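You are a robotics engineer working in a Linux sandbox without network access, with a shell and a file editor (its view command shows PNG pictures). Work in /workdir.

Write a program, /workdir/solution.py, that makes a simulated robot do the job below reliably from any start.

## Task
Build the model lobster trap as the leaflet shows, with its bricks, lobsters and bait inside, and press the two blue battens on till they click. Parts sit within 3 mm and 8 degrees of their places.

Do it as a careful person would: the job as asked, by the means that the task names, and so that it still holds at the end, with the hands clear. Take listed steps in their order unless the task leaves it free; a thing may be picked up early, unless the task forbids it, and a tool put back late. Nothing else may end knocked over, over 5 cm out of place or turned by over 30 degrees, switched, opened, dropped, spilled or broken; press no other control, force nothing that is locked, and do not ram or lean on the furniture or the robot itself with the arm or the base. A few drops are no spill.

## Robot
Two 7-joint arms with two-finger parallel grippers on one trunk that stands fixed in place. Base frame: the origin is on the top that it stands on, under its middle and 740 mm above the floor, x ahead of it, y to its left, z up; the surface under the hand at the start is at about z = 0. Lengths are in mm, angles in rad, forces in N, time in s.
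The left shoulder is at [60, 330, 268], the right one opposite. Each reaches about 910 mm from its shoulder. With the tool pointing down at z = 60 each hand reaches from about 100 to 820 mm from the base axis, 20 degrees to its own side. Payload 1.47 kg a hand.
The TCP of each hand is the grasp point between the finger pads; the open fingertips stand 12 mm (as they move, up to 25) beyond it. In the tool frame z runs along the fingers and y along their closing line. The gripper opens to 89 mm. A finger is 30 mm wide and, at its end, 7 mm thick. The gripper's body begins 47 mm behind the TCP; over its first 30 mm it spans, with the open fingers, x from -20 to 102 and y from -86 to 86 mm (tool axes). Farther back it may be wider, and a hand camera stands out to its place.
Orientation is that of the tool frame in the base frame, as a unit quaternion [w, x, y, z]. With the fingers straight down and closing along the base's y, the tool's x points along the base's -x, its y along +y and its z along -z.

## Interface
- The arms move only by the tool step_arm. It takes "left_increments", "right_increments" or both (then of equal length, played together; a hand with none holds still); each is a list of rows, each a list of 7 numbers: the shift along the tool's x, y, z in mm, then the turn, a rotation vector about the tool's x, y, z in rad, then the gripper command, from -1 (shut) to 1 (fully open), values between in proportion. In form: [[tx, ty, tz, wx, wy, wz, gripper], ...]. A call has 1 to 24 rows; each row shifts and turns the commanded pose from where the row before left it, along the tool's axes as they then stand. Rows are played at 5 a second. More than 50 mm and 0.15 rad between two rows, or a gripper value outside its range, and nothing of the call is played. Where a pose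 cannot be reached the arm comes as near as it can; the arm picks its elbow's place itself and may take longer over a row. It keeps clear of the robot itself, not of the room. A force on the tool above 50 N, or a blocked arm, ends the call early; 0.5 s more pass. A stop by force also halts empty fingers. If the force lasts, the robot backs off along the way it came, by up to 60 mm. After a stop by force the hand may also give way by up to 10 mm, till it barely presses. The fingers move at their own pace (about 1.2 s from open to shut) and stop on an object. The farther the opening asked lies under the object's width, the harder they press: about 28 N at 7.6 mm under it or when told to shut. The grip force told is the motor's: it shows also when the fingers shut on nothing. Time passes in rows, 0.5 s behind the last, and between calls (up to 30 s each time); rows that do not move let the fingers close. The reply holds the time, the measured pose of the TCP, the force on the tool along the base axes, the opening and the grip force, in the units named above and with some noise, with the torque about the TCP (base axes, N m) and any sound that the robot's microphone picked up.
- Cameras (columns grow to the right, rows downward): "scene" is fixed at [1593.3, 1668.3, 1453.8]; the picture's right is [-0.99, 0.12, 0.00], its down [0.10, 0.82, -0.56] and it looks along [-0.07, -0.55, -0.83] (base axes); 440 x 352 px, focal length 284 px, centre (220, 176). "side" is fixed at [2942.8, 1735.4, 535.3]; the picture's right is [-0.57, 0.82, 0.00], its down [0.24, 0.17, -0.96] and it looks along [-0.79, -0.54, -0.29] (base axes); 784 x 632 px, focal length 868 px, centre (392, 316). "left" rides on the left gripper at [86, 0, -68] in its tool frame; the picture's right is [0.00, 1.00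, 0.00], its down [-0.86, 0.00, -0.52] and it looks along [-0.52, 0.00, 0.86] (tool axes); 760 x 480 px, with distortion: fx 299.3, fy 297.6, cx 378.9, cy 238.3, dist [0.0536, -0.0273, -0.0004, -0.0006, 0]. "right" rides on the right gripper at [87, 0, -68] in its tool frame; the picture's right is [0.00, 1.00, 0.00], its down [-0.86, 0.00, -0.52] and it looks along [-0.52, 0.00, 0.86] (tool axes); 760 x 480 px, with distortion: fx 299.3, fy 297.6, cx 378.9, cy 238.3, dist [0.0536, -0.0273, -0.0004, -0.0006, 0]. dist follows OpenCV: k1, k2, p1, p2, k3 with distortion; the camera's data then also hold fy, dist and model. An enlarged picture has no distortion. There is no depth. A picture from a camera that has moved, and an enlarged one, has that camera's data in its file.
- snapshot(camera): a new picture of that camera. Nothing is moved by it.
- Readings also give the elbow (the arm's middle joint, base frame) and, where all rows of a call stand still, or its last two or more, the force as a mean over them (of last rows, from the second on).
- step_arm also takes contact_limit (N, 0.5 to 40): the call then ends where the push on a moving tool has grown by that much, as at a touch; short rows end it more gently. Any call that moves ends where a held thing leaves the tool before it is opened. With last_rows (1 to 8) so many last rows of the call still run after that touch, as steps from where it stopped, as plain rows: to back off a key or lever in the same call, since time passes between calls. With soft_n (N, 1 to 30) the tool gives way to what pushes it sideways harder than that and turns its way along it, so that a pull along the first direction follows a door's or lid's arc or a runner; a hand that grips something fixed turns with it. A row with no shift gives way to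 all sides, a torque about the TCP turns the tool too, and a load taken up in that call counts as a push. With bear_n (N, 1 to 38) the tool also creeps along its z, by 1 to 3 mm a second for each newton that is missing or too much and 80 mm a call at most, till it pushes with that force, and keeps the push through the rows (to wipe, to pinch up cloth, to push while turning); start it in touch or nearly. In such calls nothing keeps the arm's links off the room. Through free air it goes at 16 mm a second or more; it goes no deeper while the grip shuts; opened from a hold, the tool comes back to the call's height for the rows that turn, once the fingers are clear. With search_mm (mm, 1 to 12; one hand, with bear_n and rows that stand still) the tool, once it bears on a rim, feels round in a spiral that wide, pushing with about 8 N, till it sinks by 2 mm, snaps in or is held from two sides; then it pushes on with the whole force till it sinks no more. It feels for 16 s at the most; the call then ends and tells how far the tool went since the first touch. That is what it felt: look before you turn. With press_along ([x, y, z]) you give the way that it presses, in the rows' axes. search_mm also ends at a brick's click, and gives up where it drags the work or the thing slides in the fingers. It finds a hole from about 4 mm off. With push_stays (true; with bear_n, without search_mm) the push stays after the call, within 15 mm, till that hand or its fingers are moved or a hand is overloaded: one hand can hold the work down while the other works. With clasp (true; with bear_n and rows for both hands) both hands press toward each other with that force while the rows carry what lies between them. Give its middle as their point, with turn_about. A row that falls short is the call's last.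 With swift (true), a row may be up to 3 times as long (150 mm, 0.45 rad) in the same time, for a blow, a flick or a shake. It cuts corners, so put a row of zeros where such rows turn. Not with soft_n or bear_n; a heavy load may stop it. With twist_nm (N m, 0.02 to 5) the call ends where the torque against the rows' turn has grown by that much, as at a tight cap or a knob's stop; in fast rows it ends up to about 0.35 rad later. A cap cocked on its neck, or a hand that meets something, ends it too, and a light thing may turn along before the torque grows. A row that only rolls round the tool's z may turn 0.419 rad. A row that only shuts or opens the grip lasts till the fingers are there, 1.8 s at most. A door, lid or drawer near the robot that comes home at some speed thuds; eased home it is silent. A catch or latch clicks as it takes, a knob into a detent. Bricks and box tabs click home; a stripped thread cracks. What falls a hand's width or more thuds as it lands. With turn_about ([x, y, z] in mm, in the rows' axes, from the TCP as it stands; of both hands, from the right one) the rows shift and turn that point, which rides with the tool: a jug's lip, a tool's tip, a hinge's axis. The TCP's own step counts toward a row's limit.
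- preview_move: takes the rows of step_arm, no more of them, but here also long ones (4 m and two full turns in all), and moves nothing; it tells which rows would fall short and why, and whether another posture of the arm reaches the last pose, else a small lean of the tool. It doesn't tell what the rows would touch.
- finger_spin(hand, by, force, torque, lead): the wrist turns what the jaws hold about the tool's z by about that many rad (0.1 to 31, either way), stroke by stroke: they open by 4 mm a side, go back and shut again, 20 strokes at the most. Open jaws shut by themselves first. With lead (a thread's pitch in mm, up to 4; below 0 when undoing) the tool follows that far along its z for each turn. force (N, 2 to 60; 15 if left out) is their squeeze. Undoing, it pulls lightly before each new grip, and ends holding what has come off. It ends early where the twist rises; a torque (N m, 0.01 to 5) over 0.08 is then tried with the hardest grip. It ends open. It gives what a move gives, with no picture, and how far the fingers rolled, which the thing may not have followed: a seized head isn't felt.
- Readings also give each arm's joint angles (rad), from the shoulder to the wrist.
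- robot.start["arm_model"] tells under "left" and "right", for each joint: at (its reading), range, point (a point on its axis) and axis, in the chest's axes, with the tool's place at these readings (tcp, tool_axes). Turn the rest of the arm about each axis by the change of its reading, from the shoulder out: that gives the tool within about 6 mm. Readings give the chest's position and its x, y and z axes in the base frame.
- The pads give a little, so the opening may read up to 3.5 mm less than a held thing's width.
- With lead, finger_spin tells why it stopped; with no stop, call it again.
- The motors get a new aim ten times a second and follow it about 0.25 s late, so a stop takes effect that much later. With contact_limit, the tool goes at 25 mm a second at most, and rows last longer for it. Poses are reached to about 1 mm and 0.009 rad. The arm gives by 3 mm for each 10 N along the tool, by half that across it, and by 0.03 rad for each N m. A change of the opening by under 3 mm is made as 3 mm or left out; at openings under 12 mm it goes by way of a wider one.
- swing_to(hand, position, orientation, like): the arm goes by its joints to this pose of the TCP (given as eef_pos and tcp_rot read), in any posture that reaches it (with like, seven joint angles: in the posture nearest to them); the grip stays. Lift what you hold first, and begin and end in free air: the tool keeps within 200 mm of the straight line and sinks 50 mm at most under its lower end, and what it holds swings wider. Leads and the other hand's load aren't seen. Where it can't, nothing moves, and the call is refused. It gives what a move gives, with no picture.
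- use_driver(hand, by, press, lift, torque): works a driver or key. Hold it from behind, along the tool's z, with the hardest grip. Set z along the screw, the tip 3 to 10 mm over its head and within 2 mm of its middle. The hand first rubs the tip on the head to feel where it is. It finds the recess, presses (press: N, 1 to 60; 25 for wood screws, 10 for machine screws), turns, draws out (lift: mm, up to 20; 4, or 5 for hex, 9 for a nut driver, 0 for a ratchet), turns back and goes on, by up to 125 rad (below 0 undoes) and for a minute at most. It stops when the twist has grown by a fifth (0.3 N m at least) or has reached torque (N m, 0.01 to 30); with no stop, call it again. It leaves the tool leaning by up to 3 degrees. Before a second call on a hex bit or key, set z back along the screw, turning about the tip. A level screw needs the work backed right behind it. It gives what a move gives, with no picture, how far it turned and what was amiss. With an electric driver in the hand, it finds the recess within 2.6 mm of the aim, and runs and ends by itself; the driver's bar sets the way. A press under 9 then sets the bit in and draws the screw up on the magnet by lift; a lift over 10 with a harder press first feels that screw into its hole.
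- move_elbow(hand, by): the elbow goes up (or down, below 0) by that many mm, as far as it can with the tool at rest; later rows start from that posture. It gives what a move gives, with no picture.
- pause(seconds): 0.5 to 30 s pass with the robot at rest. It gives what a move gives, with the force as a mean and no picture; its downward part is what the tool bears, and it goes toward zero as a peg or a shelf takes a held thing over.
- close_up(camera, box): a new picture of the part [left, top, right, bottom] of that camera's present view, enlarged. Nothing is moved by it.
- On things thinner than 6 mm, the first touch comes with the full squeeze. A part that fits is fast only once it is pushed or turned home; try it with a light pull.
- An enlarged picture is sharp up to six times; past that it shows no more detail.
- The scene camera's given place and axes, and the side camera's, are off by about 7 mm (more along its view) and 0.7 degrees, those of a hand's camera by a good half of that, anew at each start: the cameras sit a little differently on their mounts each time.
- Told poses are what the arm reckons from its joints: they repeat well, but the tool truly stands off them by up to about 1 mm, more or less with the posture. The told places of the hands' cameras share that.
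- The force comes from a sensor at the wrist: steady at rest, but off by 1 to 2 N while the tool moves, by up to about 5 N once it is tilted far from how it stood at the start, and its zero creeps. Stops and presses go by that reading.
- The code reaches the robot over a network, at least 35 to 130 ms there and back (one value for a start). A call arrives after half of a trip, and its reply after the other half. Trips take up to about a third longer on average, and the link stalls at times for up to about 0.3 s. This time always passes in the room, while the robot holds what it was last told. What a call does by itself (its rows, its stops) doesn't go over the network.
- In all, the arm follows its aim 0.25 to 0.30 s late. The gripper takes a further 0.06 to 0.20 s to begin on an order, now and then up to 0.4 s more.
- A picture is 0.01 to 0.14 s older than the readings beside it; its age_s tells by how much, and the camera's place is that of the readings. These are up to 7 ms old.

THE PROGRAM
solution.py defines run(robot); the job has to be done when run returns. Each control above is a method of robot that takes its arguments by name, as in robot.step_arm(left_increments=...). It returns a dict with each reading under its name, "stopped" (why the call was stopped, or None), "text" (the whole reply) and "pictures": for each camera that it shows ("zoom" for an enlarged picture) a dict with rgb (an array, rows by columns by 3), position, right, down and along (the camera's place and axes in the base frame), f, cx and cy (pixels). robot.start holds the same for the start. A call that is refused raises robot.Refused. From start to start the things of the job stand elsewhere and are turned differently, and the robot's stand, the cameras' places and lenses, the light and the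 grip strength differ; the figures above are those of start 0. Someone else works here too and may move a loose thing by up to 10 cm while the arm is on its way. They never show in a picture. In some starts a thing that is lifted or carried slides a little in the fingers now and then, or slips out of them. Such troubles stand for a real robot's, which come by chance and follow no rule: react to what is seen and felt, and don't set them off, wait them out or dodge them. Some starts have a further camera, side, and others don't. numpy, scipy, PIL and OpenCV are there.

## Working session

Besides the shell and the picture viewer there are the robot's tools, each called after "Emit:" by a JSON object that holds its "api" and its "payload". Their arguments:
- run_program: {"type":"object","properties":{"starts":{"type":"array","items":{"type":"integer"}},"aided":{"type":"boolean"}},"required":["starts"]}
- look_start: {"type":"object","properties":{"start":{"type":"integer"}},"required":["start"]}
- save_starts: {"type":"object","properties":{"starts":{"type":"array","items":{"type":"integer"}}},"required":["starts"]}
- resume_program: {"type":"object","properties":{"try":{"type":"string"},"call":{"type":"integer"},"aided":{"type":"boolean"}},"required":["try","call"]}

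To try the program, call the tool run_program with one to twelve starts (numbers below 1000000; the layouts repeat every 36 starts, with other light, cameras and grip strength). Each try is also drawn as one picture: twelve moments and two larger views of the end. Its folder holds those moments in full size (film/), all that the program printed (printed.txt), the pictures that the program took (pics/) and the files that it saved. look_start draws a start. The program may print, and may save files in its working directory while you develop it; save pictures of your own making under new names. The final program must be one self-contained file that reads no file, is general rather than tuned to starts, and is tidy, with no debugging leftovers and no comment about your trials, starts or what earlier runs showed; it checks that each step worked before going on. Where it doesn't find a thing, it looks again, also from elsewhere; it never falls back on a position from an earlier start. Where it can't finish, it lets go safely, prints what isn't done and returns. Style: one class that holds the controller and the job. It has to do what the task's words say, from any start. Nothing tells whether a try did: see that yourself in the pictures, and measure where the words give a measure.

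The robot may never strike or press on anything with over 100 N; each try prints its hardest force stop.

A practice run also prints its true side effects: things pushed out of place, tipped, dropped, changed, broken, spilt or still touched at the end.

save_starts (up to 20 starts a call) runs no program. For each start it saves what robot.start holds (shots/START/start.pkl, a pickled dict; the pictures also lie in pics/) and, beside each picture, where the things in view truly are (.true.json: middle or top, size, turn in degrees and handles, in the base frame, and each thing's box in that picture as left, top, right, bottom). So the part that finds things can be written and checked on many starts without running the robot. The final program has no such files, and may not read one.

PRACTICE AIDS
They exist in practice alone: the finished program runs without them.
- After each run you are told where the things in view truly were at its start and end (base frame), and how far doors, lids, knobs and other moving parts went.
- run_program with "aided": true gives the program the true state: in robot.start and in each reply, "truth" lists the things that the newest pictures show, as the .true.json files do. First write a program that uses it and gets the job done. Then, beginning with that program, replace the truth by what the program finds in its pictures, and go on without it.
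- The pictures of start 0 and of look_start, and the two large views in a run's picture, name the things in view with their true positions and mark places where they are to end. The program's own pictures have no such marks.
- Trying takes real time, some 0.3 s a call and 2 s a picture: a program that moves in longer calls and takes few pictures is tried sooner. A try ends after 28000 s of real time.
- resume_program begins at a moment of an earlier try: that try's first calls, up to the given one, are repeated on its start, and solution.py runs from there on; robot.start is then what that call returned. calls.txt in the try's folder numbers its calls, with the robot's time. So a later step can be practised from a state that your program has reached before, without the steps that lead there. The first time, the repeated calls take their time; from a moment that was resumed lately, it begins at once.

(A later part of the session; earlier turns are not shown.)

```bash
cd /workdir && sed -n 1,300p src/d_sight.py
```

```text
# ---------------------------------------------------------------- pictures

# log(red / green), log(blue / green) and their spreads
COLOURS = {"wood": (0.22, -0.40, 0.12, 0.17), "shaded wood": (0.35, -0.95, 0.1, 0.3), "brick": (0.66, -0.37, 0.13, 0.17),
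           "lobster": (1.05, -0.3, 0.28, 0.3), "bead": (0.6, -0.92, 0.11, 0.27), "buoy": (0.11, -1.3, 0.1, 0.45),
           "batten": (-0.6, 0.45, 0.22, 0.2), "tray": (-0.26, -0.16, 0.12, 0.12), "table": (-0.18, 0.16, 0.12, 0.12),
           "paper": (0.0, -0.07, 0.07, 0.11)}


def view_of(picture, blockers):
    """An undistorted picture with its camera; blockers are bodies (shape, pose, growth) that may stand in the way."""
    told = pose(picture["position"], upright(np.transpose([picture[axis] for axis in ("right", "down", "along")])))
    smooth = cv2.GaussianBlur(picture["rgb"].astype(np.float32), (0, 0), 0.9)
    return Record(smooth=smooth, told=told, pose=told, f=picture["f"], blockers=blockers, maps={}, cast=np.zeros(2),
                  centre=np.array([picture["cx"], picture["cy"]]) - 0.5)


def edge_field(smooth):
    """The strength of edges times the cosine and the sine of twice their normal's direction."""
    root = np.sqrt(smooth + 20)
    gx, gy = (cv2.Sobel(root, cv2.CV_32F, *order, scale=0.125) for order in ((1, 0), (0, 1)))
    cosine, sine = (gx * gx - gy * gy) @ np.ones(3, np.float32), (gx * gy) @ np.full(3, 2, np.float32)
    return cv2.merge([cosine, sine]) / (np.hypot(cosine, sine) + 0.12)[..., None]


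def edge_map(view, level):
    """The view's edge field, blurred and shrunk by two to the power of level."""
    if level not in view.maps:
        view.maps[level] = cv2.pyrDown(edge_map(view, level - 1)) if level else edge_field(view.smooth)
    return view.maps[level]


def chroma(image):
    red, green, blue = np.log(cv2.split(image + 6))
    return red - green, blue - green


def colour_cast(views):
    """By how much a camera shifts the colours, judged from the table's."""
    pixels = np.vstack([np.dstack(chroma(view.smooth[::8, ::8])).reshape(-1, 2) for view in views]) - COLOURS["table"][:2]
    cast = np.zeros(2)
    for _ in range(25):
        weights = np.exp(-0.5 * np.minimum(((pixels - cast) ** 2).sum(1) / 0.06 ** 2, 60))
        cast = weights @ pixels / weights.sum()
    return np.clip(cast, -0.2, 0.2)


def colour_map(view, colours):
    """How likely (0 to 255) each pixel is to have one of the colours."""
    if "wood" not in view.maps:
        red, blue = (plane - float(cast) for plane, cast in zip(chroma(view.smooth), view.cast))
        likely = [np.exp(-0.5 * np.minimum(((red - a) / da) ** 2 + ((blue - b) / db) ** 2, 60))
                  for a, b, da, db in COLOURS.values()]
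        scale = 255 / (sum(likely) + 0.003)
        view.maps.update((name, (each * scale).astype(np.uint8)) for name, each in zip(COLOURS, likely))
    return sum(view.maps[name] for name in colours)


def sample(image, pixels):
    return cv2.remap(image, np.asarray(pixels, np.float32), None, cv2.INTER_LINEAR, borderMode=cv2.BORDER_REPLICATE)


def project(view, points):
    """Pixels and depths of points in the base frame."""
    local = (points - view.pose[:3, 3]) @ view.pose[:3, :3]
    depth = np.maximum(local[..., 2], 1.0)
    return local[..., :2] / depth[..., None] * view.f + view.centre, depth


def in_picture(view, points):
    pixels, depth = project(view, points)
    return ((pixels > 5) & (pixels < np.array(view.smooth.shape[1::-1]) - 6)).all(-1) & (depth > 20)


def hidden(eye, points, bodies):
    """Which points lie behind or inside one of the bodies, given as (shape, pose, growth)."""
    def passing(start, rays, middle, reach):
        nearest = np.clip(rays @ (middle - start) / (rays * rays).sum(1), 0, 1)
        return ((start - middle + rays * nearest[:, None]) ** 2).sum(1) < reach ** 2

    result = np.zeros(len(points), bool)
    for form, where, growth in bodies:
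        start, rays = apply(invert(where), eye), (points - eye) @ where[:3, :3]
        index = np.flatnonzero(~result & passing(start, rays, form.middle, form.radius + 2 * abs(growth)))
        for part in form.solids if len(index) else ():
            height = part.planes[:, :3] @ start + part.planes[:, 3] - growth
            slope = part.planes[:, :3] @ rays[index].T
            cut = -height[:, None] / np.where(np.abs(slope) < 1e-9, 1e-9, slope)
            enter, leave = np.where(slope <= -1e-9, cut, 0).max(0), np.where(slope <= -1e-9, 1, cut).min(0)
            result[index] |= np.maximum(enter, 0) < np.minimum(leave, 1)
    return result


def facing_edges(form, eye):
    """The edge points of a shape that would show from a place in its own frame."""
    towards = eye - form.edges[:, :3]
    first, second = ((towards * form.edges[:, k:k + 3]).sum(1) > 0 for k in (6, 9))
    return np.flatnonzero(np.where(form.edges[:, 12] > 0, first | second, first ^ second))


def mouths(edges):
    """Edge points, with the rims of holes raised to their faces."""
    return edges[:, :3] + edges[:, 6:9] * edges[:, 13:]


def visible_edges(view, form, where, others, most):
    """Indices of the edge points that the view shows, up to about the number given."""
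    eye = view.pose[:3, 3]
    index = facing_edges(form, apply(invert(where), eye))
    index = thinned(index[in_picture(view, apply(where, form.edges[index, :3]))], 2 * most)
    bodies = [(form, where, -0.25)] + others + view.blockers
    return index[~hidden(eye, apply(where, mouths(form.edges[index])), bodies)]


def visible_inner(view, form, where, others):
    """The points inside a shape at which the view should show its colour."""
    points = apply(where, form.inner)
    return form.inner[in_picture(view, points) & ~hidden(view.pose[:3, 3], points, others + view.blockers)]


def pixel_slopes(view, where, local):
    """The pixels of a body's points, their depths, and how the pixels move with a twist of the body."""
    pixels, depth = project(view, apply(where, local))
    lens = np.concatenate([np.tile(np.eye(2) * view.f, (len(local), 1, 1)), (view.centre - pixels)[..., None]], 2)
    by_shift = lens / depth[:, None, None] @ view.pose[:3, :3].T @ where[:3, :3]
    return pixels, depth, np.concatenate([by_shift, np.cross(local[:, None], by_shift)], 2)


def edge_normals(slopes, edges):
    return unit((slopes[..., :3] @ edges[:, 3:6, None])[:, ::-1, 0]) * (-1, 1)


def doubled(normals):
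    return np.c_[normals[:, 0] ** 2 - normals[:, 1] ** 2, 2 * normals[:, 0] * normals[:, 1]].astype(np.float32)


# ---------------------------------------------------------------- fitting shapes to pictures

def evened(slopes):
    """Weights that favour the few edge points which alone pin down some way of moving."""
    lever = (slopes @ np.linalg.inv(slopes.T @ slopes + np.diag([3.0] * 3 + [3e3] * 3)) * slopes).sum(1)
    return 0.5 + 0.5 * lever / max(lever.mean(), 1e-9)


def pose_scores(form, where, twists, views, others, blur):
    """How well edges and colour agree with the views for each twist of a pose; blur is in mm."""
    edge, tint, edge_count, tint_count = 0, 0, 30, 10
    twists = twists.astype(np.float32)
    for view in views:
        edges = form.edges[visible_edges(view, form, where, others, 700 // (len(views) + 1))]
        if len(edges):
            pixels, depth, slopes = pixel_slopes(view, where, edges[:, :3])
            normals = edge_normals(slopes, edges)
            weights = evened((normals[:, None] @ slopes)[:, 0] * depth[:, None] / view.f)
            level = int(np.clip(np.rint(np.log2(blur * view.f / np.median(depth))), 0, 5))
            moved = (twists @ slopes.reshape(-1, 6).T.astype(np.float32) + pixels.ravel()) / 2 ** level
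            field = sample(edge_map(view, level), moved.reshape(len(twists), -1, 2))
            edge = edge + field.reshape(len(twists), -1) @ (doubled(normals) * weights[:, None]).ravel()
            edge_count += len(edges)
        inner = thinned(visible_inner(view, form, where, others), 60)
        if len(inner):
            pixels, _, slopes = pixel_slopes(view, where, inner)
            moved = (twists @ slopes.reshape(-1, 6).T + pixels.ravel()).reshape(len(twists), -1, 2)
            tint = tint + sample(colour_map(view, form.colours), moved).sum(1) / 255
            tint_count += len(inner)
    return np.zeros(len(twists)) + edge / edge_count + 0.4 * tint / tint_count


def search_pose(form, start, views, others, sigma):
    """The best pose found by ever narrower random draws; sigma maps normal draws to twists of the start."""
    rng = np.random.default_rng(0)
    extent = np.linalg.norm(sigma[:3]) + 0.5 * form.radius * np.linalg.norm(sigma[3:])
    rounds = int(np.clip(np.log(max(extent, 0.1) / 0.5) / np.log(1.7), 1, 8))
    where, parents, offset = start, np.zeros((1, 6)), np.zeros(6)
    for stage in range(rounds):
        scale = 1.3 / 1.7 ** stage
        count = 900 if stage == 0 else 400
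        draws = np.vstack([parents, parents[np.arange(count) % len(parents)] + scale * rng.normal(size=(count, 6))])
        scores = pose_scores(form, where, (draws - offset) @ sigma.T, views, others, 0.1 * extent * scale)
        parents = draws[np.argsort(0.003 * (draws ** 2).sum(1) - scores)[:max(3, 14 - 3 * stage)]]
        where, offset = twisted(where, sigma @ (parents[0] - offset)), parents[0]
    return where


def nearest_edges(view, colours, pixels, normals, spread):
    """For each edge point, the offset in pixels to the likeliest edge in the picture, and that edge's merit."""
    reach = int(np.clip(2.5 * np.median(spread), 3, 40))
    steps = np.arange(-reach - 2, reach + 3)
    across = pixels[:, None] + normals[:, None] * steps[None, :, None]
    along = normals[:, None, ::-1] * (-1, 1)
    colour = sum(sample(view.smooth, across + along * k) for k in (-1.5, 0, 1.5)) / 3
    change = np.linalg.norm(colour[:, 2:] - colour[:, :-2], axis=2)
    strength = change / (2 * np.sqrt(colour.mean((1, 2))[:, None] + 20))
    left, middle, right = strength[:, :-2], strength[:, 1:-1], strength[:, 2:]
    tint = sample(colour_map(view, colours), across) / 255
    merit = np.where((middle >= left) & (middle > right) & (middle > 0.25), middle / (middle + 0.8), 0)
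    merit = merit * (0.15 + 0.85 * np.maximum(tint[:, :-4], tint[:, 4:]))
    offset = steps[2:-2] + 0.5 * (right - left) / np.maximum(2 * middle - left - right, 1e-6)
    best = (merit * np.exp(-0.5 * np.minimum((offset / spread[:, None]) ** 2, 50))).argmax(1)
    rows = np.arange(len(best))
    return np.where(merit[rows, best] > 0, offset[rows, best], 0), merit[rows, best]


def edge_equations(view, form, where, index, spread_mm):
    """Misses (mm) of a shape's edges in a view, their weights, and their slopes for a twist of the shape."""
    edges = form.edges[index]
    pixels, depth, slopes = pixel_slopes(view, where, edges[:, :3])
    normals, scale = edge_normals(slopes, edges), view.f / depth
    spread = np.maximum(spread_mm * scale, 0.8)
    offset, merit = nearest_edges(view, form.colours, pixels, normals, spread)
    weight = merit / (1 + (offset / spread) ** 2) ** 2 / (0.3 ** 2 + (0.6 / scale) ** 2)
    return Record(miss=offset / scale, weight=weight, slope=(normals[:, None] @ slopes)[:, 0] / scale[:, None],
                  found=np.minimum(merit / 0.4, 1) * (np.abs(offset) < np.maximum(0.6 * scale, 1.1)))


def fit_pose(form, start, views, others, sigma):
    """Moves a shape onto its edges in the views, from a start whose doubt is sigma (as in search_pose).

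    Gives the pose, the share of visible edges found, their number, the share of its colour, and the weight of
    the evidence for twists of the pose.
    """
    where, evidence, found = search_pose(form, start, views, others, sigma), np.zeros((6, 6)), np.zeros(0)
    trust = np.linalg.inv(sigma @ sigma.T + np.diag([1e-6] * 3 + [1e-10] * 3))
    for stage, spread in enumerate((1.0, 0.8, 0.6, 0.5, 0.4, 0.35)):
        if stage % 3 == 0:
            indices = [visible_edges(view, form, where, others, 1600 // (len(views) + 1)) for view in views]
        sets = [edge_equations(view, form, where, index, spread) for view, index in zip(views, indices) if len(index)]
        if sets:
            evidence = sum((e.slope.T * e.weight) @ e.slope for e in sets) / 6
            pull = trust @ twist_between(where, start) + sum((e.slope.T * e.weight) @ e.miss for e in sets) / 6
            where = twisted(where, np.linalg.solve(trust + evidence, pull))
            found = np.concatenate([e.found * evened(e.slope) for e in sets])
    inner = [(view, apply(where, visible_inner(view, form, where, others))) for view in views]
    tint = [value for view, points in inner if len(points)
            for value in sample(colour_map(view, form.colours), project(view, points)[0][None])[0]]
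    return Record(pose=where, share=found.sum() / (len(found) + 5), count=len(found),
                  tint=np.mean(tint) / 255 if tint else 0.0, evidence=evidence)


def insight(form, where, eye, bodies):
    """The weight of the evidence for twists of a shape's pose that a picture from a place would give."""
    local = apply(invert(where), eye)
    edges = form.edges[thinned(facing_edges(form, local), 80)]
    edges = edges[~hidden(eye, apply(where, mouths(edges)), bodies)]
    normals = unit(np.cross(edges[:, 3:6], edges[:, :3] - local))
    slopes = np.c_[normals, np.cross(edges[:, :3], normals)]
    return slopes.T @ slopes / (1 + np.linalg.norm(local) / 200) ** 2


def doubt(where, shift, rise, spin, tilt, about=None):
    """The sigma of a pose that is unsure sideways, in height, about the vertical and in tilt, round a point of it."""
    back = where[:3, :3].T
    sigma = np.zeros((6, 6))
    sigma[:3, :3], sigma[3:, 3:] = back * (shift, shift, rise), back * (tilt, tilt, spin)
    if about is not None:
        sigma[:3, 3:] = np.cross(about, sigma[3:, 3:].T).T
    return sigma


# ---------------------------------------------------------------- finding shapes on the table

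CELL = 2.5


def free_pixels(view):
    """1 where no blocker stands before the camera."""
    height, width = view.smooth.shape[:2]
    if "free" not in view.maps:
        pixels = np.dstack(np.meshgrid(np.arange(4, width, 8), np.arange(4, height, 8)))
        rays = np.c_[(pixels.reshape(-1, 2) - view.centre) / view.f, np.ones(pixels.size // 2)]
        free = ~hidden(view.pose[:3, 3], apply(view.pose, 300 * rays), view.blockers).reshape(pixels.shape[:2])
        view.maps["free"] = cv2.erode(free.astype(np.float32), None)
    return cv2.resize(view.maps["free"], (width, height))


def plan_view(views, area, z, colours):
    """Edge field and colour share of the level plane at z as the views agree on it, over the box round an area
    (a convex outline); columns run along x."""
    (x0, y0), (x1, y1) = area.min(0), area.max(0)
    size = int((x1 - x0) / CELL), int((y1 - y0) / CELL)
    total, weights = 0, 0.3
    for view in views:
        lens = np.array([[view.f, 0, view.centre[0]], [0, view.f, view.centre[1]], [0, 0, 1]])
        plane = lens @ invert(view.pose)[:3] @ np.array([[CELL, 0, x0], [0, CELL, y0], [0, 0, z], [0, 0, 1]])
        step = view.f * CELL / max(view.pose[2, 3] - z, 50)
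        stack = cv2.merge([view.smooth, colour_map(view, colours) / np.float32(255)])
        stack, free = (cv2.warpPerspective(image, plane, size, flags=cv2.INTER_LINEAR | cv2.WARP_INVERSE_MAP)
                       for image in (cv2.blur(stack, (int(step) | 1,) * 2), free_pixels(view)))
        ahead = plane[2, 0] * np.arange(size[0]) + plane[2, 1] * np.arange(size[1])[:, None] + plane[2, 2] > 50
        weight = cv2.erode(free * ahead, None)[..., None]
        total = total + weight * np.dstack([edge_field(np.ascontiguousarray(stack[..., :3])), stack[..., 3] - 0.5])
        weights = weights + weight
    return (total / weights).astype(np.float32)


def table_outline(views, area):
    """The outline of the table's top, a little widened."""
    top = (plan_view(views, area, 0, ("table", "tray"))[..., 2] > 0.1).astype(np.uint8)
```

```bash
cd /workdir && sed -n 300,570p src/d_sight.py
```

```text
    top = (plan_view(views, area, 0, ("table", "tray"))[..., 2] > 0.1).astype(np.uint8)
    top = cv2.dilate(cv2.erode(top, np.ones((5, 5))), np.ones((17, 17)))
    _, labels, stats, _ = cv2.connectedComponentsWithStats(top)
    sizes = stats[1:, cv2.CC_STAT_AREA]
    cells = np.argwhere(np.isin(labels, 1 + np.flatnonzero(sizes > 0.15 * sizes.max(initial=0))))[:, ::-1]
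    return area.min(0) + CELL * cv2.convexHull(np.float32(cells))[:, 0] if len(cells) else area


def top_view(form, rest):
    """What shows of a resting shape from above: level edges (place, normal), and points of its top."""
    eye = apply(rest, form.middle) + Z * 1e5
    edges = form.edges[facing_edges(form, apply(invert(rest), eye))]
    edges = edges[~hidden(eye, apply(rest, mouths(edges)), [(form, rest, -0.25)])]
    tangents = edges[:, 3:6] @ rest[:3, :3].T
    level = np.abs(tangents[:, 2]) < 0.7
    ground = relief([(form, shifted(rest, Z * 100))], eye, form.radius, CELL, 0)
    top = np.c_[ground.corner + CELL * np.argwhere(ground.heights > 0), ground.heights[ground.heights > 0] - 100]
    return apply(rest, edges[level, :3]), unit(np.cross(Z, tangents[level])), top


def sightings(form, rest, period, views, area, most, blur):
    """Likely poses of a shape that lies as in rest, shifted and turned on the table, the best first."""
    points, normals, top = top_view(form, rest)
    plan = cv2.GaussianBlur(plan_view(views, area, np.median(points[:, 2]), form.hue), (0, 0), blur)
    corner, middle = area.min(0), apply(rest, form.middle) * (1, 1, 0)
    inside = cv2.fillConvexPoly(np.zeros(plan.shape[:2], np.float32), ((area - corner) / CELL).astype(np.int32), 1)
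    if ((plan[..., 2] + 0.5) * inside).max() < 0.3:
        return []
    reach = np.linalg.norm((points - middle)[:, :2], axis=1).max()
    half = int(reach / CELL) + 3
    plan = cv2.copyMakeBorder(plan, half, half, half, half, cv2.BORDER_CONSTANT)
    found = []
    for yaw in np.linspace(0, period, int(period * reach / (7 * blur)) + 1, endpoint=False):
        spin = pose(yaw=yaw) @ pose(-middle)
        template = np.zeros((2 * half + 1, 2 * half + 1, 3), np.float32)
        for places, channels, values in ((points, slice(0, 2), doubled(normals @ spin[:3, :3].T)), (top, 2, 0.7)):
            columns, rows = np.rint(apply(spin, places)[:, :2] / CELL).astype(int).T + half
            np.add.at(template[..., channels], (rows, columns), values / len(places))
        score = cv2.matchTemplate(plan, template, cv2.TM_CCORR) * inside
        rows, columns = np.nonzero((score == cv2.dilate(score, np.ones((7, 7)))) & (score > 0.15))
        for k in np.argsort(-score[rows, columns])[:most]:
            place = (corner[0] + CELL * columns[k], corner[1] + CELL * rows[k], 0)
            found.append((score[rows[k], columns[k]], pose(place) @ spin @ rest))
    return sorted(found, key=lambda item: -item[0])


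def pose_gap(sort, first, second):
    """How far (mm) a part's corners lie apart in two poses, in its nearest like turn."""
    corners = sort.shape.corners * (0, 0, 1) if sort.round else sort.shape.corners
    return min(np.linalg.norm(apply(first @ flip, corners) - apply(second, corners), axis=1).max() for flip in sort.flips)


def overlap(form, where, bodies):
    """Whether a shape, without its pegs, runs well into one of the bodies."""
    points = np.vstack([form.inner, thinned(form.edges[:, :3], 300)])
    points = apply(where, points[points[:, 2] >= 0])
    for body, place, *_ in bodies:
        if np.linalg.norm(apply(place, body.middle) - apply(where, form.middle)) < body.radius + form.radius:
            depth = depth_in(body.solids, apply(invert(place), points))
            if (depth > 1.5).mean() > 0.02 or (depth > -2).mean() > 0.6:
                return True
    return False


def standing_doubt(sort, where, shift, loose):
    """The sigma of a thing on the table; a loose one may also lean."""
    spin = 0 if sort.round and abs(where[2, 2]) > 0.9 else min(1.3 * shift / sort.shape.radius, 0.2)
    rise, tilt = (4, min(7 / sort.shape.radius, 0.25)) if loose else (0.3, 0.004)
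    return doubt(where, shift, rise, spin, tilt, sort.shape.middle)


def free_doubt(form, where, shift):
    """The sigma of a shape whose points may be off by about a distance in any way."""
    sigma = np.diag(np.r_[np.full(3, shift), np.minimum(shift / spread_of(form), 0.25)])
    sigma[:3, 3:] = np.cross(form.middle, sigma[3:, 3:]).T
    return sigma


def held_doubt(sort, held, slide):
    """The sigma of a part that may have slid between the pads; held is its pose in the tool's axes."""
    wobble = 0.04 if sort.name == "lobster" else 0.01
    pitch = slide * min(1.5 / sort.shape.radius, 0.025)
    return doubt(held, 1, 1, 1, 1, invert(held)[:3, 3]) * (slide, 0.6, slide, wobble, pitch, wobble)


def grade(fit):
    return fit.share + 0.4 * fit.tint


def settle(sort, fit, views, others):
    """A freely fitted part, refitted as lying in one of its resting ways where the views allow that."""
    middle, options = apply(fit.pose, sort.shape.middle), []
    for rest in sort.usual + sort.rests:
        for flip in sort.flips:
            axes = (fit.pose @ flip)[:3, :3]
            if sort.round and abs(rest[2, 2]) < 0.5:
                axes = axes @ turn(Z * (np.arctan2(axes[2, 1], axes[2, 0]) - np.arctan2(rest[2, 1], rest[2, 0])))
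            up = axes @ rest[2, :3]
            height = apply(rest, sort.shape.middle)[2]
            if up[2] > 0.97 and abs(height - middle[2]) < 4:
                axes = turn(unit(np.cross(up, Z)) * np.arccos(min(up[2], 1))) @ axes
                options.append((up[2], pose(np.r_[middle[:2], height] - axes @ sort.shape.middle, axes)))
    if options:
        start = max(options, key=lambda option: option[0])[1]
        flat = fit_pose(sort.shape, start, views, others, standing_doubt(sort, start, 1.5, False))
        if grade(flat) > grade(fit) - 0.04:
            return flat
    return fit


def locate(sort, count, views, area, others):
    """The best fits of up to count things of a sort that lie in a usual way and run into none of the other bodies."""
    form, starts = sort.shape, []
    blur, shift = (0.6, 2.4) if sort.seats else (1.8, 13)
    for rest in sort.usual:
        upright_ = abs(rest[2, 2]) > 0.9
        mirrored = any(np.allclose((rest @ flip @ invert(rest))[:3, :3], turn(Z * np.pi), atol=0.01) for flip in sort.flips)
        period = 0 if sort.round and upright_ else np.pi if mirrored else 2 * np.pi
        picked = []
        for score, where in sightings(form, rest, period, views, area, 3 * count + 6, blur)[:300]:
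            if all(pose_gap(sort, where, earlier) > 8 + 0.1 * form.radius for _, earlier in picked):
                if not overlap(form, where, others):
                    picked.append((score, where))
                    if len(picked) == 2 * count + 2:
                        break
        starts += picked
    loose, fits = form.radius < 75 and form.colours != WOOD, []
    for _, where in sorted(starts, key=lambda start: -start[0])[:3 * count + 3]:
        fit = fit_pose(form, where, views, others, standing_doubt(sort, where, shift, loose))
        fits.append(settle(sort, fit, views, others) if loose else fit)
    return best_apart(form, fits, others)


def best_apart(form, fits, others):
    """The fits that run neither into the other bodies nor into better fits, the best first."""
    chosen = []
    for fit in sorted(fits, key=grade, reverse=True):
        if not overlap(form, fit.pose, others + [(form, earlier.pose) for earlier in chosen]):
            chosen.append(fit)
    return chosen


# ---------------------------------------------------------------- finding a part that has fallen

def unexplained(view, form, others):
    """A view's edge field and the share of a shape's colour, ever more shrunk, without what other bodies account for."""
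    kept, shaded = np.ones((2, *view.smooth.shape[:2]), np.float32)
    for body, where, _ in others:
        index = visible_edges(view, body, where, [each for each in others if each[1] is not where], 3000)
        pixels, depth = project(view, apply(where, body.edges[index, :3]))
        for pixel, radius in zip(np.rint(pixels).astype(int).tolist(), 2.2 * view.f / depth):
            cv2.circle(kept, pixel, int(radius + 0.5), 0, -1)
        for part in body.solids if set(body.colours) & set(form.colours) else ():
            pixels, depth = project(view, apply(where, part.corners))
            if depth.min() > 20:
                cv2.fillConvexPoly(shaded, cv2.convexHull(pixels.astype(np.int32)), 0.5)
    colour = colour_map(view, form.colours) * shaded * free_pixels(view) / 255
    maps = [np.dstack([edge_map(view, 0) * (kept * cv2.dilate(colour, np.ones((5, 5))))[..., None], colour])]
    for _ in range(5):
        maps.append(cv2.pyrDown(maps[-1]))
    return maps


def spread_of(form):
    """How far (mm) a shape's points move for a turn of one radian about each of its axes."""
    spread = form.edges[:, :3].var(0)
    return np.sqrt(spread.sum() - spread)


def spun(axes, vectors):
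    return axes @ Rotation.from_rotvec(vectors).as_matrix().astype(np.float32)


def come_to_rest(form, places, axes, ground, rng):
    """Lets copies of a shape tip over on a height map, their middles above the places. Gives middles and axes."""
    points = np.vstack([rng.permutation(form.corners)[:16], rng.permutation(form.edges[:, :3])[:int(form.radius / 3) + 16]])
    points, spread, rows = np.float32(points - form.middle), spread_of(form), np.arange(len(axes))
    offsets, heights = np.float32((places - ground.corner) / ground.step + 0.5), np.float32(ground.heights)
    lowest_z, lowest_axes = np.full(len(axes), np.inf), axes.copy()
    for step in 0.6 * spread.mean() * 0.7 ** np.arange(12):
        x, y, z = (axes[:, k] @ points.T for k in range(3))
        needed = heights[np.int32(x / ground.step + offsets[:, :1]), np.int32(y / ground.step + offsets[:, 1:])] - z
        support = needed.argmax(1)
        lower = needed[rows, support] < lowest_z
        lowest_z[lower], lowest_axes[lower] = needed[rows, support][lower], axes[lower]
        axes = spun(axes, step * unit(np.cross(points[support], axes[:, 2]) / spread) / np.maximum(spread, step))
    return np.float32(np.c_[places, lowest_z]), lowest_axes


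def rough_scores(form, middles, axes, views, maps, blur, most):
    """How well many poses of a shape agree with what is unexplained in the views; blur is in mm."""
    rng = np.random.default_rng(most)
    edges, inner = np.float32(rng.permutation(form.edges)[:most]), rng.permutation(form.inner)[:most // 4]
    points = np.float32(np.vstack([edges[:, :3], edges[:, :3] + edges[:, 3:6], inner]) - form.middle)
    edge, tint, edge_count, count = 0, 0, 0.1 * most, len(edges)
    for view, levels in zip(views, maps):
        eyes = ((np.float32(view.pose[:3, 3]) - middles)[:, None] @ axes)[:, 0]
        first, second = (eyes @ edges[:, k:k + 3].T > (points[:count] * edges[:, k:k + 3]).sum(1) for k in (6, 9))
        facing = np.where(edges[:, 12] > 0, first | second, first ^ second)
        back = np.float32(view.pose[:3, :3].T) @ axes
        x, y, z = (back[:, k] @ points.T - (back[:, k] * eyes).sum(1, keepdims=True) for k in range(3))
        x, y = x / z, y / z
        dx, dy = (each[:, count:2 * count] - each[:, :count] for each in (x, y))
        shrink = 2 ** int(np.clip(np.rint(np.log2(blur * view.f / np.median(z[:, 0]))), 0, 5))
        columns, rows = (np.delete(each, np.s_[count:2 * count], 1) * float(view.f / shrink) + float(centre / shrink)
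                         for each, centre in zip((x, y), view.centre))
        field = cv2.remap(levels[shrink.bit_length() - 1], columns, rows, cv2.INTER_LINEAR)
        along = (field[:, :count, 0] * (dy * dy - dx * dx) - 2 * field[:, :count, 1] * dx * dy) / (dx * dx + dy * dy + 1e-12)
        edge, edge_count, tint = edge + (along * facing).sum(1), edge_count + facing.sum(1), tint + field[:, count:, 2].mean(1)
    return edge / edge_count + 0.3 * tint / len(views)


def locate_fallen(sort, views, area, others):
    """The best fits of a part that lies in any way on the table or on the other bodies."""
    form, rng, count = sort.shape, np.random.default_rng(0), 12000
    low, high, blur = area.min(0), area.max(0), min(5, form.radius / 10)
    ground = relief([each[:2] for each in others], (low + high) / 2, (high - low).max() / 2 + form.radius + 30, 3, 1.5)
    maps = [unexplained(view, form, others) for view in views]

    def dropped(places):
        return come_to_rest(form, places, np.float32(Rotation.from_quat(rng.normal(size=(len(places), 4))).as_matrix()),
                            ground, rng)

    def ranked(batches, blur_, most):
        """The best of each set of like poses."""
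        order = np.argsort(-np.concatenate([rough_scores(form, *batch, views, maps, blur_, most) for batch in batches]))
        places, turned = (np.concatenate(each)[order[:count]] for each in zip(*batches))
        keys = np.rint(np.c_[places / (4 * blur), 3 * turned[..., 2], 3 * turned[..., 0] * (not sort.round)])
        best = np.sort(np.unique(keys, axis=0, return_index=True)[1])[:2000]
        return places[best], turned[best]

    middles, axes = ranked([dropped(rng.uniform(low, high, (count, 2))) for _ in range(int(np.prod(high - low) / 3e4) + 1)], 5, 48)
    middles, axes = ranked([(middles, axes), dropped(middles[np.arange(count) % 60, :2] + rng.uniform(-4, 4, (count, 2)))], blur, 240)
    for kept, step in ((400, blur), (200, 0.7 * blur), (100, 0.5 * blur), (60, 0.3 * blur), (40, 0.2 * blur)):
        parents = np.arange(count // 2) % min(kept, len(axes))
        shifts, turns = np.float32(rng.normal(size=(2, len(parents), 3)) * step * rng.random((len(parents), 1)))
        middles, axes = ranked([(middles[parents] + shifts, spun(axes[parents], turns / spread_of(form)))], 0.7 * step, 240)
    starts = []
    for middle, turned in zip(middles[:60], map(upright, axes)):
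        where = pose(middle - turned @ form.middle, turned)
        if all(pose_gap(sort, where, earlier) > 5 for earlier in starts):
            starts.append(where)
    fits = [fit_pose(form, where, views, others, free_doubt(form, where, 2)) for where in starts[:int(4 + 400 / form.radius)]]
    return best_apart(form, [settle(sort, fit, views, others) for fit in sorted(fits, key=grade)[-3:]], others)


def mount_errors(sights, floor):
    """The twists by which the two cameras sit off their told places, and the floor's pose.

    Sights are (hand, told camera pose, the floor's fit in that picture).
    """
    hands = sorted({hand for hand, _, _ in sights})
    weights = []
    for _, told, fit in sights:
        step = invert(fit.pose) @ told
        carry = np.block([[step[:3, :3], np.cross(step[:3, 3], step[:3, :3].T).T], [np.zeros((3, 3)), step[:3, :3]]])
        arm = carry * np.repeat([0.4, 0.0008], 3)
        weights.append(np.linalg.cholesky(np.linalg.inv(np.linalg.inv(fit.evidence + np.eye(6) * 1e-4) + arm @ arm.T)).T)

    def misses(values):
        mounts, place = dict(zip(hands, values[3:].reshape(-1, 6))), twisted(floor, np.r_[values[:2], 0, 0, 0, values[2]])
        rows = [weight @ twist_between(fit.pose, told @ invert(twisted(told, mounts[hand])) @ place)
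                for (hand, told, fit), weight in zip(sights, weights)]
        return np.concatenate(rows + [mount / np.repeat([4, 0.008], 3) / 2 for mount in mounts.values()])

    scales = np.r_[1, 1, 0.005, np.tile(np.repeat([1, 0.002], 3), len(hands))]
    values = least_squares(misses, np.zeros(len(scales)), x_scale=scales, loss="soft_l1").x
    return dict(zip(hands, values[3:].reshape(-1, 6))), twisted(floor, np.r_[values[:2], 0, 0, 0, values[2]])
```

```bash
cd /workdir && sed -n 1,420p src/f_job.py
```

```text
# ---------------------------------------------------------------- the controller and the job

HANDS = {"left": 1, "right": -1}
DOWN = np.diag([-1.0, 1.0, -1.0])
REACH = np.array([(60, -760), (920, -760), (920, 760), (60, 760)], np.float32)
CRUISE = 140
MEETING = np.array([480.0, 0, 200])
SEEN, SURE = 0.7, 0.85
ATTEMPTS = 10
TRUNK = shape([lathe(0, 0, [(60, 0), (60, 900)], 8)] + [lathe(60, 330 * s, [(65, 0), (65, 300)], 8) for s in SIDES])
STOCK = {"leaflet": 1, "tray": 2, **{name: len(KINDS[name].seats) for name in PARTS}}


class Setback(Exception):
    """Something did not go as planned."""


class DeadEnd(Exception):
    """The job can't be finished."""


def other(hand):
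    return "left" if hand == "right" else "right"


def middle_of(thing):
    return apply(thing.pose, thing.sort.shape.middle)


def corners_of(thing, margin=0):
    """The corners of a thing's bounding box, widened by a margin."""
    corners = thing.sort.shape.corners
    return apply(thing.pose, box(*zip(corners.min(0) - margin, corners.max(0) + margin), spacing=1e3).corners)


def seated(sort, where, seat):
    """Whether a part sits in a seat; a batten stands a little proud till it is pressed."""
    return pose_gap(sort, where, seat) < (4 if sort.name == "batten" else 3)


def levelled(where):
    """The nearest pose that stands level on the table."""
    return pose(where[:3, 3] * (1, 1, 0), yaw=np.arctan2(where[1, 0], where[0, 0]))


class TrapBuilder:
    """Builds the model lobster trap: one hand carries each part while the camera of the other one watches."""

    def __init__(self, robot):
        start = robot.start
        chest = pose(start["chest position"], upright(np.transpose(start["chest axes"])))
        self.robot = robot
        self.readings = dict(start)
        self.arm = {hand: arm_of(start["arm_model"][hand], chest) for hand in HANDS}
        self.lens = {hand: start["pictures"][hand] for hand in HANDS}
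        self.mount = {hand: np.zeros(6) for hand in HANDS}
        self.cast = {hand: np.zeros(2) for hand in HANDS}
        self.aim = {hand: self.tool(hand) for hand in HANDS}
        self.opening = dict.fromkeys(HANDS, OPEN)
        self.things = []
        self.floor = None
        self.assembly = KINDS["floor"].shape
        self.table = REACH
        self.bare_table = None
        self.load = None
        self.focus = MEETING
        self.shunned = []
        self.clicked = False

    # ------------------------------------------------------------ readings and what is known

    def call(self, control, **arguments):
        """Uses one of the robot's controls, listens for a click, and notices a part that has left the fingers."""
        try:
            reply = getattr(self.robot, control)(**arguments)
        except self.robot.Refused as refusal:
            raise Setback(f"{control} was refused: {refusal}") from refusal
        self.readings.update(reply)
        heard = " ".join(line for line in reply["text"].splitlines() if line.startswith("heard"))
        self.clicked = self.clicked or "snap" in heard or "click" in heard
        load = self.load
        if load and self.readings[load.hand + "_finger_gap"] < load.gap / 2:
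            self.load, self.focus = None, self.tool(load.hand)[:3, 3]
            self.forget([load.thing])
            raise Setback(f"the {load.thing.sort.name} slipped out of the fingers")
        return reply

    def tool(self, hand):
        w, x, y, z = self.readings[hand + "_tcp_rot"]
        return pose(self.readings[hand + "_eef_pos"], Rotation.from_quat([x, y, z, w]).as_matrix())

    def joints(self, hand):
        return np.array(self.readings[hand + "_joint angles"], float)

    def gap(self, hand):
        return int(np.clip(round(self.readings[hand + "_finger_gap"]), 0, OPEN))

    def carries(self, hand):
        return self.load is not None and self.load.hand == hand

    def bodies(self, *skipped):
        """Shapes and poses of the things that stand somewhere, but for the skipped ones."""
        skipped += (self.load.thing,) if self.load else ()
        return [(thing.sort.shape, thing.pose) for thing in self.things if all(thing is not s for s in skipped)]

    def screens(self, point, *skipped):
        """The bodies that may hide something near a point."""
        return [(form, where, 0) for form, where in self.bodies(*skipped)
                if np.linalg.norm(apply(where, form.middle) - point) < form.radius + 220]

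    def loose(self, name=None):
        return [thing for thing in self.things
                if thing.seat is None and thing is not self.floor and name in (None, thing.sort.name)]

    def built(self):
        """The wooden parts of the trap as far as it stands."""
        return [self.floor] + [thing for thing in self.things if thing.seat is not None and thing.sort.shape.colours == WOOD]

    def note(self, sort, where, stray=False):
        self.things.append(Record(sort=sort, pose=where, seat=None, stray=stray))
        return self.things[-1]

    def forget(self, things):
        self.things = [thing for thing in self.things if all(thing is not lost for lost in things)]

    def move_floor(self, where):
        self.floor.pose = levelled(where)
        for thing in self.things:
            if thing.seat is not None:
                thing.pose = self.floor.pose @ thing.seat

    # ------------------------------------------------------------ moving the arms

    def send(self, hand, rows, **options):
        """Plays twists as rows and tells whether all of them ran."""
        grip = 2 * self.opening[hand] / OPEN - 1
        rows, stopped = [[*map(float, row), grip] for row in rows], None
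        for first in range(0, len(rows), 24):
            stopped = stopped or self.call("step_arm", **{hand + "_increments": rows[first:first + 24]}, **options)["stopped"]
        if stopped:
            self.aim[hand] = self.tool(hand)
        return not stopped

    def play(self, hand, path, **options):
        start, self.aim[hand] = self.aim[hand], path[-1]
        return self.send(hand, [twist_between(a, b) for a, b in zip([start] + path, path)], **options)

    def feel_to(self, hand, target, step=5.0, force=8):
        """Moves slowly from where the tool truly is to a pose, and tells whether nothing was touched on the way."""
        self.aim[hand] = self.tool(hand)
        return self.play(hand, glide(self.aim[hand], target, step), contact_limit=force)

    def set_fingers(self, hand, opening):
        self.opening[hand] = opening
        self.send(hand, np.zeros((1, 6)))

    def outline(self, hand):
        """Points on the hand and on what it carries, in the tool's axes."""
        points = [thinned(part, 250) for part in hand_points(self.gap(hand), self.gap(hand))]
        if self.carries(hand):
            form = self.load.thing.sort.shape
            points.append(apply(self.load.pose, np.vstack([form.corners, thinned(form.edges[:, :3], 150)])))
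        return np.vstack(points)

    def lifted(self, hand, tool, level=CRUISE):
        """A tool pose, raised till all of the hand and its load is above a level."""
        return shifted(tool, Z * max(0, level - apply(tool, self.outline(hand))[:, 2].min()))

    def balls(self, hand, joints):
        """Balls that cover an arm with its hand and load, for rows of joint angles."""
        own = HAND_BALLS
        if self.carries(hand):
            corners = corners_of(Record(sort=self.load.thing.sort, pose=self.load.pose))
            own = np.vstack([own, np.c_[corners, np.full(len(corners), 20)]])
        moved = [np.c_[apply(tool, own[:, :3]), own[:, 3]] for tool in arm_state(self.arm[hand], joints)[0]]
        return np.concatenate([link_balls(self.arm[hand], joints), moved], 1)

    def surroundings(self):
        """Height maps that keep the hands, and the arms' links, off everything that stands round them."""
        bodies = self.bodies()
        return relief(bodies + [(TRUNK, pose())], (400, 0), 900, 10, 18), relief(bodies, (400, 0), 900, 15, 62)

    def margins(self, hand, tools, joints, grounds, others):
        """For poses of an arm: how far (mm) it stays off the things, and off the balls of the other arm."""
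        points, balls = self.outline(hand), self.balls(hand, joints)
        links = balls[:, 2:15, :3] - Z * balls[:, 2:15, 3:]
        above = headroom(grounds[0], np.array([apply(tool, points) for tool in tools]))
        return np.minimum(above, headroom(grounds[1], links) + 15), ball_gap(balls, others)

    def route(self, hand, target):
        """A path to a pose above the things that the arm can follow freely, or None."""
        arm, start, grounds = self.arm[hand], self.aim[hand], self.surroundings()
        others = self.balls(other(hand), self.joints(other(hand))[None])[0]
        now = self.margins(hand, [start], self.joints(hand)[None], grounds, others)
        for level in (CRUISE, 210, 310):
            up, over = self.lifted(hand, start, level), self.lifted(hand, target, level)
            for winding in (0, 1, -1):
                rise, across = glide(start, up, 25) + [up], glide(up, over, 42, winding) + [over]
                path = rise + across + glide(over, target, 25) + [target]
                joints = follow(arm, self.joints(hand), path)
                if joints is not None and leeway(arm, joints).min() > min(0.1, leeway(arm, self.joints(hand)) - 0.01):
                    clear, apart = self.margins(hand, path, joints, grounds, others)
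                    if clear[len(rise):].min() > 12 and apart.min() > min(20, now[1][0] - 2):
                        return path
        return None

    def swing(self, hand, target):
        """Goes to a pose by the joints, into the posture with the elbow on top."""
        x, y, z, w = Rotation.from_matrix(target[:3, :3]).as_quat().tolist()
        like = postures(self.arm[hand], target[None])[0][0].tolist()
        reply = self.call("swing_to", hand=hand, position=target[:3, 3].tolist(), orientation=[w, x, y, z], like=like)
        self.aim[hand] = self.tool(hand) if reply["stopped"] else target
        if reply["stopped"]:
            raise Setback(reply["stopped"])

    def rise(self, hand, level=CRUISE):
        """Lifts the hand straight up, slowly at first, to a level and clear of what stands round it."""
        level = max(level, relief(self.bodies(), self.aim[hand][:3, 3], 45, 5, 5).heights.max() + 15)
        top = self.lifted(hand, self.aim[hand], level)
        heights = np.cumsum(np.minimum(3 * 1.3 ** np.arange(30), 25))
        path = [shifted(self.aim[hand], Z * z) for z in heights[heights < top[2, 3] - self.aim[hand][2, 3]]]
        if not self.play(hand, path + [top, top]):
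            raise Setback("the hand was stopped while it rose")
        self.aim[hand] = self.tool(hand)

    def retreat(self, hand):
        """Draws an empty hand away from what lies between its fingers."""
        if abs(self.aim[hand][2, 1]) > 0.1:
            self.feel_to(hand, backed(self.aim[hand], 100))
        self.rise(hand)

    def raise_elbow(self, hand):
        arm = self.arm[hand]
        now, top = arm_state(arm, np.vstack([self.joints(hand), postures(arm, self.aim[hand][None])[0]]))[1][:, 3, 2]
        if top - now > 6:
            self.call("move_elbow", hand=hand, by=float(top - now))

    def travel(self, hand, target, first=True):
        """Goes to a pose above the things; the other arm makes way if need be."""
        path = self.route(hand, target)
        if path is None and first and not self.carries(other(hand)):
            self.park(other(hand), False)
            path = self.route(hand, target)
        if path is None:
            self.rise(hand, 330)
            self.swing(hand, self.lifted(hand, target, 330))
            path = self.route(hand, target)
        if path is None or not self.play(hand, path) or np.linalg.norm((self.tool(hand) - target)[:3, 3]) > 15:
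            self.aim[hand] = self.tool(hand)
            raise Setback("there is no free way for the arm")
        self.raise_elbow(hand)

    def park(self, hand, first=True):
        side = HANDS[hand]
        options = np.array([pose((380, side * 520, 380), DOWN, yaw) for yaw in np.arange(12) * np.pi / 6])
        joints, room = postures(self.arm[hand], options)
        turning = np.abs(joints[:, 6] - self.joints(hand)[6]) + 100 * (room < 0.3)
        self.travel(hand, options[np.argmin(turning)], first)

    # ------------------------------------------------------------ looking

    def look(self, hand, points=None):
        """A view from a hand's camera, enlarged to hold the points."""
        lens = self.lens[hand]
        size = np.array(lens["rgb"].shape[1::-1])
        low, high = np.zeros(2), size
        if points is not None:
            local = apply(invert(self.tool(hand) @ CAMERA), points)
            pixels = np.clip(local[:, :2] / np.maximum(local[:, 2:], 1) * lens["f"] + (lens["cx"], lens["cy"]), 0, size)
            half = size / 2 * np.clip(((np.ptp(pixels, axis=0) + 30) / size).max(), 0.2, 1)
            centre = np.clip((pixels.min(0) + pixels.max(0)) / 2, half, size - half)
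            low, high = centre - half, centre + half
        box_ = [int(round(value)) for value in (*low, *high)]
        picture = self.call("close_up", camera=hand, box=box_)["pictures"]["zoom"]
        blockers = [(hand_shape(self.gap(each)), self.tool(each), 1.5) for each in HANDS]
        view = view_of(picture, blockers + [(CAMERA_SHAPE, self.tool(other(hand)), 3)])
        view.hand, view.pose, view.cast = hand, twisted(view.told, self.mount[hand]), self.cast[hand]
        return view

    def viewpoints(self, hand, point, distances, elevations, others=None):
        """The poses from which a hand's camera can look at a point, with the arm's joint angles and leeway there."""
        tools = np.array([looking(point, distance, heading, np.radians(elevation), 0.1) for distance in distances
                          for elevation in elevations for heading in np.arange(18) * np.pi / 9])
        joints, room = postures(self.arm[hand], tools)
        clear, apart = self.margins(hand, tools, joints, self.surroundings(), np.zeros((1, 4)) if others is None else others)
        good = (room > 0.25) & (clear > 25) & (apart > 35)
        return tools[good], joints[good], room[good]

    def inspect(self, point, radius, count=3, hands=None):
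        """Views of a spot from several sides, taken by the hand that gets round it best."""
        options = {hand: self.viewpoints(hand, point, [max(280, 1.8 * radius)], [62])
                   for hand in hands or HANDS if not self.carries(hand)}
        hand = max(options, key=lambda each: len(options[each][0]) + HANDS[each] * point[1] / 50)
        tools, joints, _ = options[hand]
        order = np.argsort(joints[:, 6] * (1 if self.joints(hand)[6] < 0 else -1))
        self.opening[hand], views = OPEN, []
        for k in sorted({int((n + 0.5) * len(order) / count) for n in range(count)}) if len(order) else ():
            self.travel(hand, tools[order[k]])
            views.append(self.look(hand, point + circle(radius, 12)))
        return views

    def overview(self):
        """Views of the whole table from high above."""
        views = []
        for hand in HANDS:
            self.opening[hand] = OPEN
            self.rise(hand, 360)
        tours = {hand: [looking(np.array([500, side * 270, 0]), 520, np.radians(-side * heading), np.radians(70), 0.1)
                        for heading in (35, 120, 210, 300)] for hand, side in HANDS.items()}
        for hand in sorted(HANDS, key=lambda each: -HANDS[each] * self.aim[each][1, 3]):
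            self.swing(hand, tours[hand][0])
        for hand in HANDS:
            for tool in tours[hand]:
                self.travel(hand, tool)
                views.append(self.look(hand))
            self.cast[hand][:] = colour_cast(views[-len(tours[hand]):])
            self.park(hand)
        return views

    def calibrate(self, views):
        """Learns from views of the floor how the two cameras sit on their mounts."""
        form, where, sights = self.assembly, self.floor.pose, []
        for view in views:
            others = self.screens(where[:3, 3], *self.built())
            fit = fit_pose(form, where, [view], others, doubt(where, 6, 0.5, 0.012, 0.002))
            fit = fit_pose(form, fit.pose, [view], others, doubt(where, 1.5, 2, 0.004, 0.006))
            if fit.count > 200 and fit.share > 0.4:
                fit.pose = view.told @ invert(view.pose) @ fit.pose
                sights.append((view.hand, view.told, fit))
        if len({hand for hand, _, _ in sights}) < 2:
            raise Setback("the cameras don't both show the trap's floor")
        self.mount, where = mount_errors(sights, where)
        self.move_floor(where)
        for view in views:
            view.pose = twisted(view.told, self.mount[view.hand])

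    def area_round(self, point, radius):
        """The part of the table round a point."""
        disc = np.float32((point + circle(radius, 12))[:, :2])
        size, outline = cv2.intersectConvexConvex(disc, np.float32(self.table))
        return outline.reshape(-1, 2) if size > radius ** 2 / 2 else disc

    def find_floor(self, views, area, least=0.3):
        """Looks for the trap in an area and tells whether it is there."""
        fits = locate(kind("floor", self.assembly, usual=[pose()]), 1, views, area, [])
        if not fits or fits[0].share < least:
            return False
        self.floor = self.floor or self.note(KINDS["floor"], fits[0].pose)
        self.move_floor(fits[0].pose)
        return True

    def missing(self, name):
        return STOCK[name] - sum(thing.sort.name == name for thing in self.things)

    def gather(self, scenes, names, least=SEEN, fallen=False):
        """Looks in scenes (views, area) for the things of these names that aren't known yet. Gives the doubtful finds."""
        added, finds = True, []
        while added:
            others, added, finds = [(form, where, 0) for form, where in self.bodies()], False, []
            for sort in map(KINDS.get, names):
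                for views, area in scenes if self.missing(sort.name) else ():
                    fits = locate(sort, self.missing(sort.name), views, area, others)
                    if fallen and sort.seats and not (fits and grade(fits[0]) > SURE + 0.1):
                        fits += locate_fallen(sort, views, area, others)
                    finds += [(sort, fit) for fit in fits]
            finds.sort(key=lambda find: -grade(find[1]))
            for sort, fit in finds:
                if self.missing(sort.name) and grade(fit) > (SURE if added else least) and \
                        not overlap(sort.shape, fit.pose, self.bodies()):
                    added = bool(self.note(sort, fit.pose, fallen))
        return [Record(sort=sort, pose=fit.pose) for sort, fit in finds if sort.seats and grade(fit) > 0.55]

    def survey(self):
        """Finds the trap's floor, the trays, the leaflet and the parts."""
        self.forget(self.loose())
        wide = self.overview()
        self.table = table_outline(wide, REACH)
        if not self.find_floor(wide, self.table):
            raise Setback("the trap's floor isn't to be seen")
        self.calibrate(wide)
        self.gather([(wide, self.table)], ("leaflet", "tray"))
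        self.calibrate(wide + [view for hand in HANDS for view in self.inspect(middle_of(self.floor), 160, 2, [hand])])
        self.bare_table = plan_view(wide, REACH, 0, ("table",))[..., 2] > 0.1
        scenes = [(self.inspect(middle_of(tray), 230), self.area_round(middle_of(tray), 340)) for tray in self.loose("tray")]
        self.forget(self.loose("tray"))
        self.gather(scenes, PARTS)
        self.gather(scenes, ("tray",))
        self.gather([(wide, self.table)], ("tray",))

    def review(self, point, radius=200, count=3, least=SURE):
        """Looks afresh at all that stands round a point, and more closely at a doubtful find."""
        point = np.r_[point[:2], 20]
        views = self.inspect(point, radius, count)
        if np.linalg.norm((middle_of(self.floor) - point)[:2]) < radius + 50:
            fit = self.fit_trap(views, 3, self.floor.pose)
            if fit.share > 0.5 or not self.find_floor(views, self.area_round(point, radius + 150), max(fit.share + 0.1, 0.4)):
                self.move_floor(fit.pose if fit.share > 0.35 else self.floor.pose)
        near = [thing for thing in self.loose() if np.linalg.norm((middle_of(thing) - point)[:2]) < radius
                and not (self.load and thing is self.load.thing)]
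        self.forget([thing for thing in near if not (self.refind(thing, views) if thing.stray else self.refit(thing, views, 2))])
        doubtful = self.gather([(views, self.area_round(point, radius + 60))], STOCK, least, True)
        if doubtful and least == SURE:
            self.review(middle_of(doubtful[0]), doubtful[0].sort.shape.radius + 55, 4, (SEEN + SURE) / 2)

    def refit(self, thing, views, shift):
        """Corrects a standing thing's place from views, and tells whether they show it there."""
        fit = fit_pose(thing.sort.shape, thing.pose, views, self.screens(middle_of(thing), thing),
                       standing_doubt(thing.sort, thing.pose, shift, False))
        if grade(fit) > SEEN:
            thing.pose = fit.pose
        return grade(fit) > SEEN

    def refind(self, thing, views):
        """The same for a thing that may have shifted or tipped in any way."""
        form, others = thing.sort.shape, self.screens(middle_of(thing), thing)
        fit = settle(thing.sort, fit_pose(form, thing.pose, views, others, free_doubt(form, thing.pose, 3)), views, others)
        thing.pose = fit.pose
        return grade(fit) > SURE
```

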